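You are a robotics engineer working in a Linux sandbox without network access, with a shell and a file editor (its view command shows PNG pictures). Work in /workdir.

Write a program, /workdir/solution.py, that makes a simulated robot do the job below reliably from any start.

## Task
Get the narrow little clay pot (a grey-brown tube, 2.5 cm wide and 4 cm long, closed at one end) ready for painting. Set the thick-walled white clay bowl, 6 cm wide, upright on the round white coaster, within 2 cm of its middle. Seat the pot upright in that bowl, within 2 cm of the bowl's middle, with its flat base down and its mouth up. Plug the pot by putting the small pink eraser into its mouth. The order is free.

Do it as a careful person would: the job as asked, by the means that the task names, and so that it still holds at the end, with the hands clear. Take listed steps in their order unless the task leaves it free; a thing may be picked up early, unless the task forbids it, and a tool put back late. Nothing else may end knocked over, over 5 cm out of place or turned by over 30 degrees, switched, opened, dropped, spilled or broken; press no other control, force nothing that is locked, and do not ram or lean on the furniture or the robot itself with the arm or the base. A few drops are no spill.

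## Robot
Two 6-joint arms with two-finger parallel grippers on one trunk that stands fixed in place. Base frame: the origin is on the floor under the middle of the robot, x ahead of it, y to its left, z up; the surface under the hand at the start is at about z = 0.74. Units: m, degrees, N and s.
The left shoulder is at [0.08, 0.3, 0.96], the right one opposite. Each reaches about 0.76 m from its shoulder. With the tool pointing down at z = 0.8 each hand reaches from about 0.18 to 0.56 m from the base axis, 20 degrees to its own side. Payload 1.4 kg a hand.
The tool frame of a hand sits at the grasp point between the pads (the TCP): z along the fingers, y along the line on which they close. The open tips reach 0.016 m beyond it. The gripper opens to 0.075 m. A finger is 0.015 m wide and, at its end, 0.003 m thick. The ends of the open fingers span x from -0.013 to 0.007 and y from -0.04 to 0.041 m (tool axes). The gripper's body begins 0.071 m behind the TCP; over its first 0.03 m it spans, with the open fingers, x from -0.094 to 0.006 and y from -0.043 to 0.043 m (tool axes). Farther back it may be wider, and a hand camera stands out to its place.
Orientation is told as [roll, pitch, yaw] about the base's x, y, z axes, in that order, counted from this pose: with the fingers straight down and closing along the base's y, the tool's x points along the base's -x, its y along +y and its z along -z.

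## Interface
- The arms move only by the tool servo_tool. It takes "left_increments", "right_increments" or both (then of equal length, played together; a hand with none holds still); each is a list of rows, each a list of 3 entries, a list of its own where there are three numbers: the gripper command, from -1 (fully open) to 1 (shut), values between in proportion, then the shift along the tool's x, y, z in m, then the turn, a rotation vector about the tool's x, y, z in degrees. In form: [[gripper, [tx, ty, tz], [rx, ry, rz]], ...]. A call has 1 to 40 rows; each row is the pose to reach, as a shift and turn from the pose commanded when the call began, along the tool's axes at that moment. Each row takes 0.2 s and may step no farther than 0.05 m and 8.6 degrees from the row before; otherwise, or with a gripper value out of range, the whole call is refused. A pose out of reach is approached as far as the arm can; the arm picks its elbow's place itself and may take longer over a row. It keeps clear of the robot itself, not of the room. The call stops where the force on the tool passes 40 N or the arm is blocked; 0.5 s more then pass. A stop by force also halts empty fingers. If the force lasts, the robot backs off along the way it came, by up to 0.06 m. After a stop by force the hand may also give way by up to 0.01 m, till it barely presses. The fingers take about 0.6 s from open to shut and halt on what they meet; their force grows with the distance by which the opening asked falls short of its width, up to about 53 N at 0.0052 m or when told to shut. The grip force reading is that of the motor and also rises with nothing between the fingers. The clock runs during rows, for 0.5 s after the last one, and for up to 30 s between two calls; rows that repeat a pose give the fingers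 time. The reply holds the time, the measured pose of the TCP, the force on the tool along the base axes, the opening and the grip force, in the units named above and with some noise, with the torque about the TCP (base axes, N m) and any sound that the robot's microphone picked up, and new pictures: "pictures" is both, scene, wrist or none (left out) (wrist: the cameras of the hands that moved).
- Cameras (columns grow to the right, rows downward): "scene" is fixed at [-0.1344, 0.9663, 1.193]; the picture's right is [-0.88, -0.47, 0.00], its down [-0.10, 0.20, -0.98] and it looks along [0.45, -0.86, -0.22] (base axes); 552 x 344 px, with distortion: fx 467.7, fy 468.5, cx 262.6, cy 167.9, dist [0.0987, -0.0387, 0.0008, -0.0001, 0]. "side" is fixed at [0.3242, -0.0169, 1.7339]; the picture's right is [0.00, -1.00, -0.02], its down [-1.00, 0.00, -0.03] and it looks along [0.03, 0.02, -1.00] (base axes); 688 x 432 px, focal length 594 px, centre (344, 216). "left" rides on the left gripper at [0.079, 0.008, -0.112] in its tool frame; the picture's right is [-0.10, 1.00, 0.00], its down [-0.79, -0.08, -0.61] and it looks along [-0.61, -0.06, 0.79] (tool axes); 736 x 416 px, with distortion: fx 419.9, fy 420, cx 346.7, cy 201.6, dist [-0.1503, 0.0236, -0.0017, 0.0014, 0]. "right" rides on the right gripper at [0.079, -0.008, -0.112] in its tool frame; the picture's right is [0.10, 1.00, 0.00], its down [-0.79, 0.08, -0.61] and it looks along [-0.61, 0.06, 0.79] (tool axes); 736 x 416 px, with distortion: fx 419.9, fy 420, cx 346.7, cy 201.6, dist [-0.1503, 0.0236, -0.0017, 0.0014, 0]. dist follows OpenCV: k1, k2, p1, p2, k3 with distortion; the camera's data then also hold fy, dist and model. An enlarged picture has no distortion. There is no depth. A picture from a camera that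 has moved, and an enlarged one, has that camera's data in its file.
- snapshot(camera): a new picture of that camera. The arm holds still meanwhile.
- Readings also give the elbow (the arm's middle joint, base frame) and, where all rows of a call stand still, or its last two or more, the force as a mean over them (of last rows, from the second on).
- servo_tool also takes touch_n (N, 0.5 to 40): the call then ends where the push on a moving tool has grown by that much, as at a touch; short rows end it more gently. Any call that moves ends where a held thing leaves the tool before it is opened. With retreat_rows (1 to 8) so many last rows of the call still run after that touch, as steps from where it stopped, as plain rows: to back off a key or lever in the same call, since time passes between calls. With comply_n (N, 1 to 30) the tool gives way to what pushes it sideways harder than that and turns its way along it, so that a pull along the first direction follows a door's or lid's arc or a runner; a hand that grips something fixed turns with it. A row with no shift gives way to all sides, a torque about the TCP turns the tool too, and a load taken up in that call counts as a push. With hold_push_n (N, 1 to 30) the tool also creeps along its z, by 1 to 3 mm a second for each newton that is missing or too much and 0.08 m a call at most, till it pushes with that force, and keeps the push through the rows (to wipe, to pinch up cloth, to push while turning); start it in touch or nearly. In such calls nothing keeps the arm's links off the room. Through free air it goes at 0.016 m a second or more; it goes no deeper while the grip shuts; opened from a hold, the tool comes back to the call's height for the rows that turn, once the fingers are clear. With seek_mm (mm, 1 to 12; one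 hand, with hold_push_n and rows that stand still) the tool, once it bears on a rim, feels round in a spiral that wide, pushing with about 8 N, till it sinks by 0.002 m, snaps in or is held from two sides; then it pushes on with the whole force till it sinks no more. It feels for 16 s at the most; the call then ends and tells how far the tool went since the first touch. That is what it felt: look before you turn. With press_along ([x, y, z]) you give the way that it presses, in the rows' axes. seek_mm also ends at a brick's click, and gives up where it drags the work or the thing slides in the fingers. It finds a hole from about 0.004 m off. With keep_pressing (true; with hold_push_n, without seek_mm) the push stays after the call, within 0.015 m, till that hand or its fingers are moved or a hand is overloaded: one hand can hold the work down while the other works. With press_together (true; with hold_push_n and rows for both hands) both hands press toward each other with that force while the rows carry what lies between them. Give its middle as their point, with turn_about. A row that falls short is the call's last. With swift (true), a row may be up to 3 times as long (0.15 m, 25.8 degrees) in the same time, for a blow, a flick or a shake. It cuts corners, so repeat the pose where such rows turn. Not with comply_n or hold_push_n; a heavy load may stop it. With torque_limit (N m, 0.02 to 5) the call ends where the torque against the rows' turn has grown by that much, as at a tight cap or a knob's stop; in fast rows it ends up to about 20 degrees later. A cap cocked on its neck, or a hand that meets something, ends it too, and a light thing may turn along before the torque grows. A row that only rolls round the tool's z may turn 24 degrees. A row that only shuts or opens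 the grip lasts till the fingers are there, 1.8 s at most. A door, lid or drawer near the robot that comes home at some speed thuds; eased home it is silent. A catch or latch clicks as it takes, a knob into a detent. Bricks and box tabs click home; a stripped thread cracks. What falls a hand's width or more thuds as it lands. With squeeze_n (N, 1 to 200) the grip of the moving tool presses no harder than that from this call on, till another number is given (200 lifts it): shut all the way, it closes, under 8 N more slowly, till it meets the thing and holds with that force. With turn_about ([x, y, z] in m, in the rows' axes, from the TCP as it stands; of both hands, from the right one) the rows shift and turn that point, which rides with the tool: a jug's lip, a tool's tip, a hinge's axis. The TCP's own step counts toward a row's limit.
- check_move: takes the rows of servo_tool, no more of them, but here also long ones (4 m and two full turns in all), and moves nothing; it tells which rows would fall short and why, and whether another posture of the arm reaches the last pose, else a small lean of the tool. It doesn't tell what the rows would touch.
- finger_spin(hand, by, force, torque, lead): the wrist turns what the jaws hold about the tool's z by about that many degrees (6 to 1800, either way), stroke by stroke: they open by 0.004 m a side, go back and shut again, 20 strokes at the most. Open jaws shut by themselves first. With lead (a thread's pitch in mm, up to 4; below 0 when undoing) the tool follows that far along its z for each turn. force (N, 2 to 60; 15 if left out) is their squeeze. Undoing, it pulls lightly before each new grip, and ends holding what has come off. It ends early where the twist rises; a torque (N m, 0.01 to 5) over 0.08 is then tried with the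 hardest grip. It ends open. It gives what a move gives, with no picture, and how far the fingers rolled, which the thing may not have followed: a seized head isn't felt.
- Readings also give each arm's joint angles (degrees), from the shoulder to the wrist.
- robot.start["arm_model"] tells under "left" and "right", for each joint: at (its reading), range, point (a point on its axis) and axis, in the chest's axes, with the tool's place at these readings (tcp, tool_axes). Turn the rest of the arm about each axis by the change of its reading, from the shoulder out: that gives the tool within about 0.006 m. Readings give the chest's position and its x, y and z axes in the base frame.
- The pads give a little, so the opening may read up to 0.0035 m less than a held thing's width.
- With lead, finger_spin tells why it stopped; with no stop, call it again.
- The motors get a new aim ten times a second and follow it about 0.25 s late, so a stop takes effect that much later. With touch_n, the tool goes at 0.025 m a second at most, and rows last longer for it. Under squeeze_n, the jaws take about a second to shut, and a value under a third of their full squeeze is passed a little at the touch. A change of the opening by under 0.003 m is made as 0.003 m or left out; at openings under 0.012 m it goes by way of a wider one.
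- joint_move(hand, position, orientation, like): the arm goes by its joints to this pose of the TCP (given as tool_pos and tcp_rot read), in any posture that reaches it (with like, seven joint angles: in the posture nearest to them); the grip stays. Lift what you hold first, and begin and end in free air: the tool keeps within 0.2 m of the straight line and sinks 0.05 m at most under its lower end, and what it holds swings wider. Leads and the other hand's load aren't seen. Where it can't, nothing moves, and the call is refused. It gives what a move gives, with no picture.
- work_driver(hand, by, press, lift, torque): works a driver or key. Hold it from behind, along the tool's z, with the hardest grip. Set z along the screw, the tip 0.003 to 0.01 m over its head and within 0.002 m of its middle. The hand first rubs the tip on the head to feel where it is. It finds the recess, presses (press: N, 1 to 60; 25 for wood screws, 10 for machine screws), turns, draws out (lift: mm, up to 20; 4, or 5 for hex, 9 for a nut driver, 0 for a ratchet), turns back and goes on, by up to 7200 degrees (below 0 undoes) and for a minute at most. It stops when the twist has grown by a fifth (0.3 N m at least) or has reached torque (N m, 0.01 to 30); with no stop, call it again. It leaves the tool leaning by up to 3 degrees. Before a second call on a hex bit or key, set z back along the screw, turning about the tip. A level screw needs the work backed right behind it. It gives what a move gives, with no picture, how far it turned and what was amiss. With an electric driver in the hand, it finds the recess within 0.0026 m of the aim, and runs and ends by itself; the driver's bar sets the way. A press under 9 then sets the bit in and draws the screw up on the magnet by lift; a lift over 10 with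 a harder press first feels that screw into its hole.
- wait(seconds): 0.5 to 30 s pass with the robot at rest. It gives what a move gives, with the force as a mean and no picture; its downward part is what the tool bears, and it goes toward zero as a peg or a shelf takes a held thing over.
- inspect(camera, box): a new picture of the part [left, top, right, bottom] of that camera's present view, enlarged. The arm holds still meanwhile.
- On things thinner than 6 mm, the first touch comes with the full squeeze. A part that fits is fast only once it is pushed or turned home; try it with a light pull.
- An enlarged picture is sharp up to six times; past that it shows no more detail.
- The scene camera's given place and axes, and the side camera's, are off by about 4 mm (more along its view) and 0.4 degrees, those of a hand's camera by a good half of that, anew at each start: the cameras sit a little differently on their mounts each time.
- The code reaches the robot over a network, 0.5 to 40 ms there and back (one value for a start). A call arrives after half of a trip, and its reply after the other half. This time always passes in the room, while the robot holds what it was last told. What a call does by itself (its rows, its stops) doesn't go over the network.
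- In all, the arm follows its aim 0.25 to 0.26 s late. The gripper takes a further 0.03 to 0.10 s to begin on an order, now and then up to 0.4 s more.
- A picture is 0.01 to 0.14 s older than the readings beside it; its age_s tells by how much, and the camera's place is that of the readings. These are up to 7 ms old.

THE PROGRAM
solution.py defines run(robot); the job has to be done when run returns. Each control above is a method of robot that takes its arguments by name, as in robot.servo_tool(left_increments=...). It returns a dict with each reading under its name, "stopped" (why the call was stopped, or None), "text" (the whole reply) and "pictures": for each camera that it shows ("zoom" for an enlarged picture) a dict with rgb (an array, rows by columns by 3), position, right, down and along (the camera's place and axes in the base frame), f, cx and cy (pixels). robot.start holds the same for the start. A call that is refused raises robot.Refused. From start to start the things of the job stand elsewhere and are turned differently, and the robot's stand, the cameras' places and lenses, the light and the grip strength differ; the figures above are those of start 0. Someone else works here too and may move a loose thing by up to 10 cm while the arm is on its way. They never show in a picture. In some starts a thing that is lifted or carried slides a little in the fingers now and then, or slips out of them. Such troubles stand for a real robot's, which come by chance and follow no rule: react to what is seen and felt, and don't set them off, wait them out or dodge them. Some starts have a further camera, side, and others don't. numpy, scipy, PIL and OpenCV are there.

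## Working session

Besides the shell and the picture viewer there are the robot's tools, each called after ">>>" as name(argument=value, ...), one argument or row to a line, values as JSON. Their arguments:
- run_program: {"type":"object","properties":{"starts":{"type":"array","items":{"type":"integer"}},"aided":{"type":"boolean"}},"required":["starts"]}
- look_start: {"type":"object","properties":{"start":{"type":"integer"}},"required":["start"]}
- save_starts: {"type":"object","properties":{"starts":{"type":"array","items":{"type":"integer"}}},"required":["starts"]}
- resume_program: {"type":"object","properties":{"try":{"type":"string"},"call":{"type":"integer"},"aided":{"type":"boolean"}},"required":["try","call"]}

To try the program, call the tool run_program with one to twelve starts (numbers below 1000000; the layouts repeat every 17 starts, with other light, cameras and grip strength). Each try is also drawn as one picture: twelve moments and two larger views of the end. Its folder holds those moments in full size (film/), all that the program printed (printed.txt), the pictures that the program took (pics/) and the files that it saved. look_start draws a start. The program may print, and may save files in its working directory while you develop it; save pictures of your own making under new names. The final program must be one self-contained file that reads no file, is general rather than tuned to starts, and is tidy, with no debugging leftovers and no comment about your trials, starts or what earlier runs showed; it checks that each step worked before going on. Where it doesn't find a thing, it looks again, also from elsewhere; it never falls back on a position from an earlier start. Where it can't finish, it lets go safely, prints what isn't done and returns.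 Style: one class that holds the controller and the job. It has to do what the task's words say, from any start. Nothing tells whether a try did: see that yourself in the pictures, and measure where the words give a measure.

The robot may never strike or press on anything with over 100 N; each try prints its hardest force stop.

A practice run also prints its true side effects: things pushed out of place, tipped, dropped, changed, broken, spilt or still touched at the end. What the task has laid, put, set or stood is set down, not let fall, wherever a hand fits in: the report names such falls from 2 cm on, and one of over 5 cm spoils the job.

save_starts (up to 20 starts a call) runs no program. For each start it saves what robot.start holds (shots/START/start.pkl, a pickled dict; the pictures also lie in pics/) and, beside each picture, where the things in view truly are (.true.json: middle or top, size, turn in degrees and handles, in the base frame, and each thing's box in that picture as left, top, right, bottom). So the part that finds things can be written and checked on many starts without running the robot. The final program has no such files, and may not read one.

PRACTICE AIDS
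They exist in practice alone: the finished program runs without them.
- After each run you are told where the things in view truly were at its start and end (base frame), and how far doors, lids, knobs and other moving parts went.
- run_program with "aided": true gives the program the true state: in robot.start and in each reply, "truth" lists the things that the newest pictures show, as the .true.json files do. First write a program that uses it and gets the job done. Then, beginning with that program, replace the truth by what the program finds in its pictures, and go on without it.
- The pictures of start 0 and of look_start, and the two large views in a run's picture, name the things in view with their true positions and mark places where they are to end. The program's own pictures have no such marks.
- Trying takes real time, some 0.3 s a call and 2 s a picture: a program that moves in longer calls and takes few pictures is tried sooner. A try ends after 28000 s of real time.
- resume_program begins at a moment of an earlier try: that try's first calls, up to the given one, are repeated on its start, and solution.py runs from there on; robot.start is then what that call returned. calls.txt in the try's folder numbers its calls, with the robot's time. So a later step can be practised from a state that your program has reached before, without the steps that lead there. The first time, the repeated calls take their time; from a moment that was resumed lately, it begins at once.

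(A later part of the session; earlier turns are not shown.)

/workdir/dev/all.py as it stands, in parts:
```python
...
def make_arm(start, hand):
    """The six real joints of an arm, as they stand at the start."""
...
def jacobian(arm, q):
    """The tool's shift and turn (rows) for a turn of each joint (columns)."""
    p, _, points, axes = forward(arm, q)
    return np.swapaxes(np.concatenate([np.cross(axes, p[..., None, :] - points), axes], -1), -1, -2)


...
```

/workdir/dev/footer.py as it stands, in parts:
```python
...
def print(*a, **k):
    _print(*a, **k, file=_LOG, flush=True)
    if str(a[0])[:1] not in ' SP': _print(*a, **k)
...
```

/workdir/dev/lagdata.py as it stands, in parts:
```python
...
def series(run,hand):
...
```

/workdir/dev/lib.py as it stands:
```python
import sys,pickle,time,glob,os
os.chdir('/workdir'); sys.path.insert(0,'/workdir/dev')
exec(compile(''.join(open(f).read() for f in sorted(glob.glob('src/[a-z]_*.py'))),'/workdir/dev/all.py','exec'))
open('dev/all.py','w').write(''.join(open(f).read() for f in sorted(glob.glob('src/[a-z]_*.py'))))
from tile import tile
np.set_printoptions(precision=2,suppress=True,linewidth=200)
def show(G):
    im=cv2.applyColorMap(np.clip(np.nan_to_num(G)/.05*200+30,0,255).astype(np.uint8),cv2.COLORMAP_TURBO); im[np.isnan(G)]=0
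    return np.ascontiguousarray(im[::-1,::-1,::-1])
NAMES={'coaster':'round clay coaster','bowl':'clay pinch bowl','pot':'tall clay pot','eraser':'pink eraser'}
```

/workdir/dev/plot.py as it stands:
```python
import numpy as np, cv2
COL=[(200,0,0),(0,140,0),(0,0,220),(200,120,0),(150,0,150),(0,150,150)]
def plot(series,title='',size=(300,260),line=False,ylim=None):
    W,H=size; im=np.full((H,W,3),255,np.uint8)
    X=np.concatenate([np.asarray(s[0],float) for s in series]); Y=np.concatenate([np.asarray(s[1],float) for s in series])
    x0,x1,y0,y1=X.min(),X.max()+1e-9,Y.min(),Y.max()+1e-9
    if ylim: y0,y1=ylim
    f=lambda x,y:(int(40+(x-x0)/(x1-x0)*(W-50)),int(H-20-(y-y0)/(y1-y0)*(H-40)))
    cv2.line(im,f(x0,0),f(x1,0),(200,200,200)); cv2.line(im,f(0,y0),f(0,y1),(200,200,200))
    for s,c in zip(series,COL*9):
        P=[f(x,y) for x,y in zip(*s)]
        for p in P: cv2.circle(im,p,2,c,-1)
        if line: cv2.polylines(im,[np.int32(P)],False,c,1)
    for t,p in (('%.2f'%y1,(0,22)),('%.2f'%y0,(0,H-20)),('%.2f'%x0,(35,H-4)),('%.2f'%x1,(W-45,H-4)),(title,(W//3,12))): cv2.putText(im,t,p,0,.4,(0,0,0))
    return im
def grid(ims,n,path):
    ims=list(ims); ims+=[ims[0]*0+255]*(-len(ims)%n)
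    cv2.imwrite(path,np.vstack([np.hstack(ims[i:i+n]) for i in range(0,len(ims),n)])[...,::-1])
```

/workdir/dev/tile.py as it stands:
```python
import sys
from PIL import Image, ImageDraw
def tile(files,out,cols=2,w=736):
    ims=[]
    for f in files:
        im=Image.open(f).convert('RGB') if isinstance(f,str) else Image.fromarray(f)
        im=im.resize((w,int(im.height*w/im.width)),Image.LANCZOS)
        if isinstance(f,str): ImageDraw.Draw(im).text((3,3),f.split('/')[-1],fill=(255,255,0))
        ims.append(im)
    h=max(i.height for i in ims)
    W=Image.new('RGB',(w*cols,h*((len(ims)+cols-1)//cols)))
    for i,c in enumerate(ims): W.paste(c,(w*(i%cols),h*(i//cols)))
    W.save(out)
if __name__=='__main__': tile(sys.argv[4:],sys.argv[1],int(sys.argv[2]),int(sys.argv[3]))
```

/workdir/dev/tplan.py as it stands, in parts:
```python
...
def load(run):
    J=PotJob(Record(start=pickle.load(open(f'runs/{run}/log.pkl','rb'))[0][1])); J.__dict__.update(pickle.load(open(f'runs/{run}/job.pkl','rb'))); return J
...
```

>>> resume_program(
  try="016_start7",
  call=52,
  aided=true,
)

```text
start 7: the program ran to its end; ended at 85 s after 7 calls; force stops 0; side effects: pink cap is still touched; picture: runs/017_start7/film.png
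truly, at the start (base frame, m): clay pinch bowl middle [0.384, 0.057, 0.751], turned 144.0 degrees; round clay coaster middle [0.429, -0.161, 0.744], turned -84.0 degrees; tall clay pot middle [0.408, -0.207, 0.76], turned -90.0 degrees; pink eraser middle [0.506, 0.044, 0.753], turned -70.0 degrees; terracotta clay pack middle [0.41, -0.3, 0.755], turned -90.0 degrees; yellow slip cup middle [0.485, -0.321, 0.756], turned -90.0 degrees; emery cloth middle [0.491, 0.25, 0.743], its own corners [[0.441, 0.276, 0.755], [0.397, 0.204, 0.744], [0.608, 0.237, 0.745], [0.574, 0.284, 0.74]], 100% lying open; front end flap middle [0.518, -0.441, 0.892], turned to 22.0 degrees (shut -90.0, open 22.0); sanding sponge middle [0.393, 0.173, 0.753]; pink sponge middle [0.55, 0.335, 0.756]; near side flap middle [0.639, -0.326, 0.871], turned to 78.0 degrees (shut -90.0, open 78.0); steel pottery rib middle [0.525, -0.139, 0.741], turned -90.0 degrees; care card middle [0.565, 0.44, 0.74], its own corners [[0.499, 0.407, 0.74], [0.626, 0.398, 0.74], [0.631, 0.473, 0.74], [0.504, 0.482, 0.74]], 100% lying open; lump of soft clay middle [0.37, 0.535, 0.766]; clay coil middle [0.508, -0.109, 0.745], turned -132.0 degrees; clay roller middle [0.455, 0.53, 0.765], turned -90.0 degrees
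truly, at the end (base frame, m): clay pinch bowl middle [0.384, 0.057, 0.751], turned 144.0 degrees; round clay coaster middle [0.429, -0.161, 0.744], turned -84.0 degrees; tall clay pot middle [0.408, -0.207, 0.76], turned -90.0 degrees; pink eraser middle [0.508, 0.049, 0.779], turned -70.0 degrees; paper towel middle [0.456, 0.046, 0.74], its own corners [[0.383, 0.125, 0.74], [0.391, -0.058, 0.74], [0.546, -0.046, 0.74], [0.51, 0.166, 0.74]], 100% lying open; steel modelling tool middle [0.556, 0.031, 0.743], turned 91.0 degrees; paper towel middle [0.462, -0.014, 0.741], its own corners [[0.379, 0.12, 0.74], [0.402, -0.188, 0.74], [0.581, -0.107, 0.74], [0.542, 0.131, 0.741]], 100% lying open; toothpick middle [0.515, -0.057, 0.742], turned -168.0 degrees; small clay dish middle [0.46, -0.053, 0.747], turned -90.0 degrees; clay stopper middle [0.411, -0.027, 0.748], turned -90.0 degrees; sandpaper middle [0.628, 0.069, 0.745], its own corners [[0.577, 0.125, 0.748], [0.59, -0.028, 0.74], [0.707, 0.028, 0.742], [0.653, 0.166, 0.755]], 100% lying open; ball stylus middle [0.621, 0.142, 0.745], turned -61.0 degrees; clay coil middle [0.508, -0.109, 0.745], turned -132.0 degrees; sanding sponge middle [0.393, 0.173, 0.753]; steel pottery rib middle [0.525, -0.139, 0.741], turned -90.0 degrees; emery cloth middle [0.491, 0.25, 0.743], its own corners [[0.441, 0.276, 0.755], [0.397, 0.204, 0.744], [0.608, 0.237, 0.745], [0.574, 0.284, 0.74]], 100% lying open
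truly, parts that move: front end flap turns from -90 (shut) to 22 (open) degrees: 22 at the start, 22 to 22 on the way, 22 at the end; near side flap turns from -90 (shut) to 78 (open) degrees: 78 at the start, 78 to 78 on the way, 78 at the end; far side flap turns from -90 (shut) to 26 (open) degrees: 26 at the start, 26 to 26 on the way, 26 at the end
(0, 0, -2) [0.5 0.2 1. ] [-2.4, -2.0, -1.4] {'pot': (array([ 408., -207.,  760.]), 0), 'ser': (array([506.,  47., 780.]), 1)} 
(0, 0, -2) [1.4 1.2 0.9] [-2.8, -3.2, -0.2] {'pot': (array([ 408., -207.,  760.]), 0), 'ser': (array([507.,  48., 780.]), 1)} 
(0, 0, -2) [1.5 1.3 1.1] [-1.6, -2.0, -0.8] {'pot': (array([ 408., -207.,  760.]), 0), 'ser': (array([507.,  48., 780.]), 1)} 
(0, 0, -2) [ 1.8  0.9 -1. ] [4.4, 4.4, 0.6] {'pot': (array([ 408., -207.,  760.]), 0), 'ser': (array([507.,  48., 778.]), 1)} 
(0, 0, -2) [ 2.   0.8 -1.3] [0.3, 2.0, 0.4] {'pot': (array([ 408., -207.,  760.]), 0), 'ser': (array([507.,  48., 778.]), 1)} 
(0, 0, -2) [ 2.4  1.1 -1.2] [-4.7, -5.8, 0.0] {'pot': (array([ 408., -207.,  760.]), 0), 'ser': (array([507.,  49., 778.]), 1)} 
(0, 0, -2) [ 3.1  1.8 -0.8] [-0.4, -0.5, 0.5] {'pot': (array([ 408., -207.,  760.]), 0), 'ser': (array([508.,  49., 779.]), 1)}
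```

```bash
cd /workdir; sed -n 48,56p runs/016_start7/calls.txt; python - <<'E'
import sys; sys.path.insert(0,'dev')
from lib import *
C=pickle.load(open('runs/016_start7/cmd.pkl','rb'))
for i in range(44,90): print(i+1,C[i][0],C[i][2].get('clock'),C[i][2].get('right_tool_pos'),C[i][2].get('right_grip_width'),C[i][2].get('right_wrist_force')) if C[i][0]=='servo_tool' else 0
E
```

```text
48 74.7 s servo_tool
49 76.2 s servo_tool
50 77.3 s wait
51 77.3 s snapshot
52 79.9 s servo_tool
53 83.6 s servo_tool
54 84.7 s wait
55 84.7 s snapshot
56 84.8 s snapshot
47 servo_tool 72.5 [0.5021, 0.0509, 0.7731] 0.0317 [-9.9, -8.9, 0.8]
48 servo_tool 74.7 [0.5034, 0.0523, 0.7742] 0.0156 [2.1, 1.6, 0.8]
49 servo_tool 76.2 [0.5027, 0.0515, 0.7909] 0.0156 [1.6, 0.9, -2.5]
52 servo_tool 79.9 [0.5026, 0.0515, 0.7999] 0.0156 [1.0, 0.8, -1.6]
53 servo_tool 83.6 [0.4065, -0.2048, 0.8337] 0.0156 [3.5, 0.6, -1.8]
58 servo_tool 89.5 [0.4056, -0.2073, 0.8139] 0.0156 [0.3, 1.2, 2.3]
59 servo_tool 90.6 [0.4056, -0.2073, 0.8161] 0.0156 [2.1, 0.5, -2.1]
60 servo_tool 91.4 [0.405, -0.2086, 0.8154] 0.0156 [1.4, 1.3, -1.4]
61 servo_tool 92.1 [0.406, -0.2085, 0.8158] 0.0156 [-1.6, -0.4, -0.2]
62 servo_tool 92.9 [0.406, -0.2083, 0.8158] 0.0156 [-2.3, -0.5, 0.5]
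63 servo_tool 93.6 [0.4065, -0.2074, 0.8168] 0.0156 [3.3, 0.3, -0.6]
64 servo_tool 94.3 [0.4054, -0.2077, 0.8152] 0.0156 [-2.2, -0.3, 1.5]
65 servo_tool 95.1 [0.407, -0.207, 0.8159] 0.0156 [-0.1, -1.0, -0.6]
66 servo_tool 95.8 [0.4058, -0.2074, 0.8155] 0.0156 [-2.8, -1.2, -0.8]
71 servo_tool 100.7 [0.4051, -0.2065, 0.8141] 0.0156 [5.6, 0.4, -2.3]
76 servo_tool 105.8 [0.4034, -0.2058, 0.8086] 0.0156 [-2.9, -0.9, 2.0]
77 servo_tool 106.7 [0.4044, -0.206, 0.8076] 0.0156 [-4.7, -1.7, 2.8]
78 servo_tool 107.5 [0.4046, -0.2064, 0.8075] 0.0156 [-4.1, -1.5, 3.2]
79 servo_tool 108.2 [0.4058, -0.206, 0.8071] 0.0156 [-2.5, -0.2, 2.2]
80 servo_tool 109.0 [0.4058, -0.2056, 0.8072] 0.0156 [-1.4, 0.0, 2.8]
81 servo_tool 110.7 [0.4091, -0.2061, 0.8383] 0.0156 [0.5, 0.7, -2.6]
82 servo_tool 112.3 [0.4092, -0.2061, 0.8384] 0.0156 [-0.2, -0.7, -2.6]
83 servo_tool 115.0 [0.4301, -0.2875, 0.9896] 0.0156 [-8.7, 0.5, -4.2]
84 servo_tool 116.5 [0.4313, -0.2896, 0.9891] 0.0156 [-5.7, 1.0, -2.4]
87 servo_tool 118.8 [0.3373, -0.2992, 0.9802] 0.0156 [2.1, 0.2, 0.8]
90 servo_tool 120.8 [0.3436, -0.2227, 0.9772] 0.0156 [-4.1, -1.1, -2.0]
```

```bash
cd /workdir; cat > dev/lag8.py <<'E'
from lagdata import *
from plot import *
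runs=[os.path.basename(d) for d in sorted(glob.glob('runs/01[3-6]_start*')) if os.path.exists(d+'/cmd.pkl')]
D=[]
for run in runs:
    C=pickle.load(open(f'runs/{run}/cmd.pkl','rb'))
    for hand in HANDS:
        arm=make_arm(pickle.load(open('shots/%s/start.pkl'%run.split('start')[1],'rb')),hand)
        for e in series(run,hand):
            r=C[e.i][2]; J=jacobian(arm,np.radians(e.q)); e.J=J
            e.tau=J.T@np.r_[r[hand+'_wrist_force'],r[hand+'_wrist_torque']]; e.run,e.hand=run,hand; e.lag=e.aims[-1]-e.q; e.dq=e.q-e.q0
            e.rest=int(np.abs(e.aims[-1]-e.aims[-2]).max()<1e-6); D.append(e)
pickle.dump(D,open('/tmp/lag.pkl','wb')); print(len(D),runs)
ims=[]
for j in range(6):
    S=[e for e in D if e.run.startswith('016_start1') and e.hand=='left']
    ims.append(plot([([e.lag[j] for e in S],[e.tau[j] for e in S])],'J%d tau vs lag'%(j+1),size=(320,240)))
for j in range(6):
    up=[e for e in D if .3<e.dq[j]<4]; dn=[e for e in D if -4<e.dq[j]<-.3]
    ims.append(plot([([e.dq[j] for e in S],[e.lag[j] for e in S]) for S in(up,dn,[e for e in D if abs(e.dq[j])<=.3])],'J%d lag vs dq'%(j+1),size=(320,240),ylim=(-1.6,1.6)))
for j in range(6):
    up=[e for e in D if .3<e.dq[j]<4]; dn=[e for e in D if -4<e.dq[j]<-.3]
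    ims.append(plot([([e.dq[j] for e in S],[e.tau[j] for e in S]) for S in(up,dn,[e for e in D if abs(e.dq[j])<=.3])],'J%d tau vs dq'%(j+1),size=(320,240)))
grid(ims,6,'/tmp/a.png')
E
python dev/lag8.py
```

```text
1753 ['013_start14', '014_start14', '015_start0', '015_start1', '015_start2', '015_start5', '015_start6', '015_start7', '016_start1', '016_start7']
```

View /tmp/a.png

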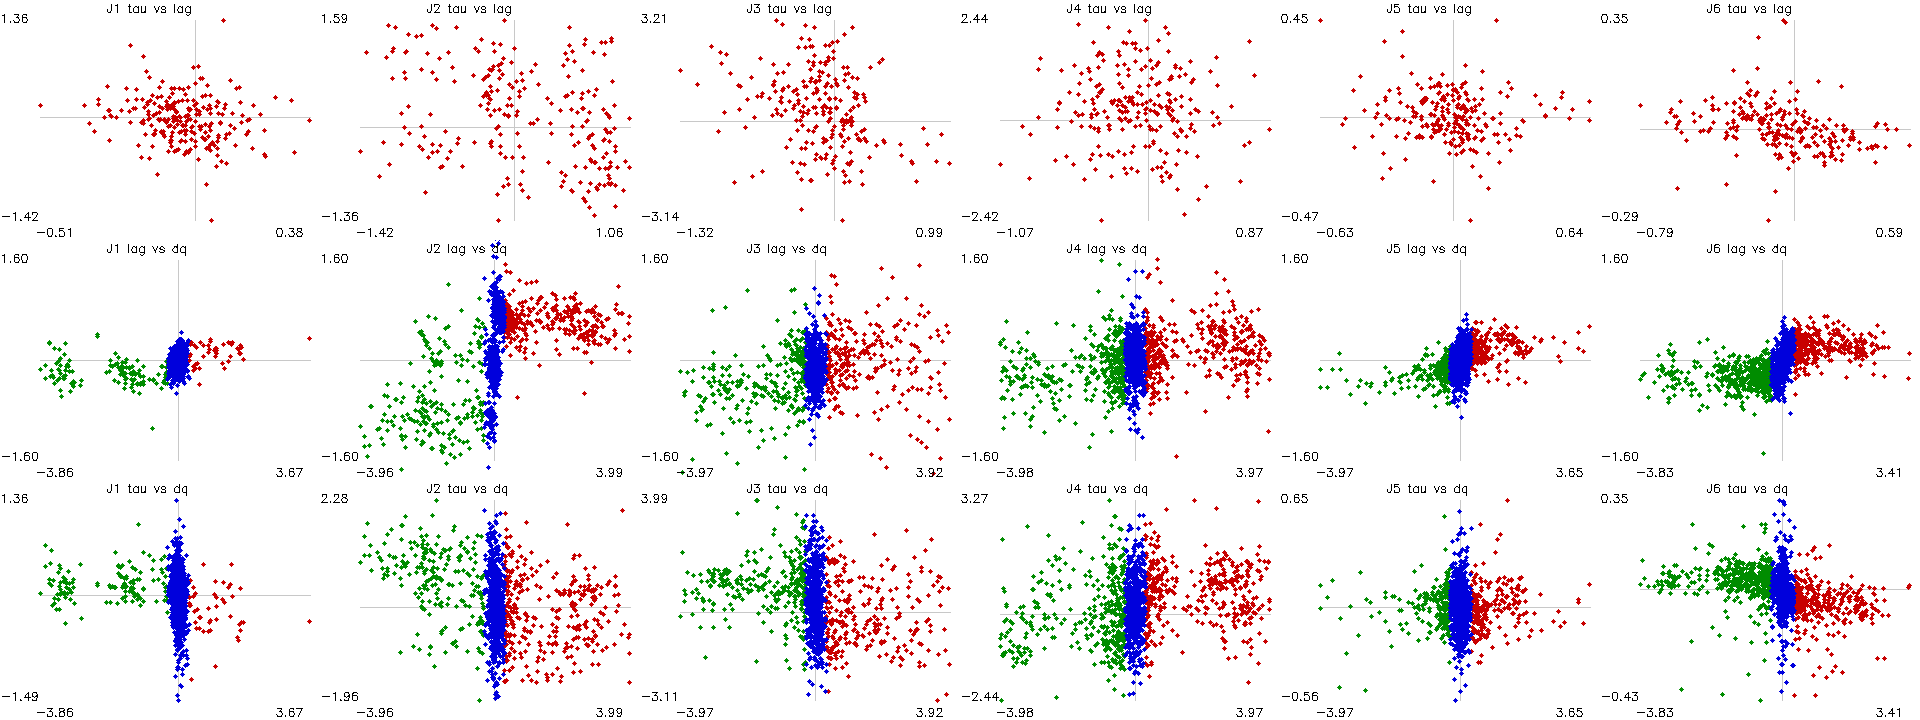

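```bash
cd /workdir; cat > dev/lag9.py <<'E'
from lagdata import *
D=pickle.load(open('/tmp/lag.pkl','rb'))
def lastdir(e):
    d=np.diff(e.aims,axis=0); d=d[np.abs(d).max(1)>1e-5]
    return d[-1] if len(d) else np.zeros(6)
S=[e for e in D if (np.abs(e.dq[1:4])>.35).all() and (np.sign(lastdir(e))[1:4]==np.sign(e.dq[1:4])).all() and (np.abs(lastdir(e)[1:4])>.15).all() and e.z>.78]
keys=sorted({(e.run,e.hand) for e in S}); print(len(S))
Y=np.array([e.lag[1:4] for e in S]); sg=np.array([np.sign(e.dq[1:4]) for e in S]); v=np.array([lastdir(e)[1:4] for e in S]); Q=np.array([e.q[1:4]-[55,80,60] for e in S])/30
K=np.array([[k==(e.run,e.hand) for k in keys] for e in S],float); rest=np.array([[e.rest] for e in S]); one=np.ones((len(S),1))
def fit(name,*X):
    X=np.hstack(X); B=np.linalg.lstsq(X,Y,rcond=None)[0]; r=Y-X@B
    print(name,'rms',r.std(0)); 
    if X.shape[1]<16: print(B.T)
    return r
fit('sign',one,sg); fit('sign+vel',one,sg,v); r=fit('sign+vel+post',one,sg,v,Q); r=fit('+run',K,sg,v,Q); fit('+rest',one,sg,v,Q,v*rest)
print(np.corrcoef(r.T))
c=np.array([e.J[:,1:4]@np.radians(x) for e,x in zip(S,r)]); print('cart rms',np.hypot(c[:,0],c[:,1]).std()*0+np.sqrt((c[:,:2]**2).sum(1).mean())*1e3,c[:,2].std()*1e3,np.degrees(np.sqrt((c[:,3:]**2).sum(1).mean())))
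E
python dev/lag9.py
```

```text
513
sign rms [0.34 0.54 0.36]
[[-0.15  0.74  0.1   0.03]
 [-0.05  0.03  0.32 -0.06]
 [-0.03 -0.05 -0.01  0.26]]
sign+vel rms [0.33 0.53 0.35]
[[-0.13  0.78  0.04 -0.05  0.02  0.04  0.05]
 [-0.08  0.02  0.46  0.07 -0.1  -0.1  -0.09]
 [-0.01 -0.06 -0.11  0.15  0.08  0.08  0.07]]
sign+vel+post rms [0.33 0.52 0.35]
[[-0.14  0.78  0.02 -0.06  0.02  0.04  0.06 -0.03  0.01  0.01]
 [-0.25  0.    0.45  0.07 -0.07 -0.07 -0.08 -0.22 -0.2  -0.04]
 [ 0.07 -0.06 -0.12  0.13  0.07  0.07  0.07  0.07  0.1   0.05]]
+run rms [0.32 0.51 0.34]
+rest rms [0.33 0.52 0.35]
[[-0.13  0.78  0.04 -0.04  0.    0.02  0.05 -0.02  0.02  0.01  0.    0.01 -0.01]
 [-0.29 -0.02  0.42  0.05 -0.05 -0.14 -0.16 -0.25 -0.23 -0.04 -0.01  0.08  0.1 ]
 [ 0.09 -0.05 -0.1   0.15  0.07  0.1   0.12  0.09  0.11  0.05 -0.02 -0.05 -0.06]]
[[ 1.   -0.83  0.63]
 [-0.83  1.   -0.83]
 [ 0.63 -0.83  1.  ]]
cart rms 1.13570612160481 1.413594829108477 0.238448675173469
```

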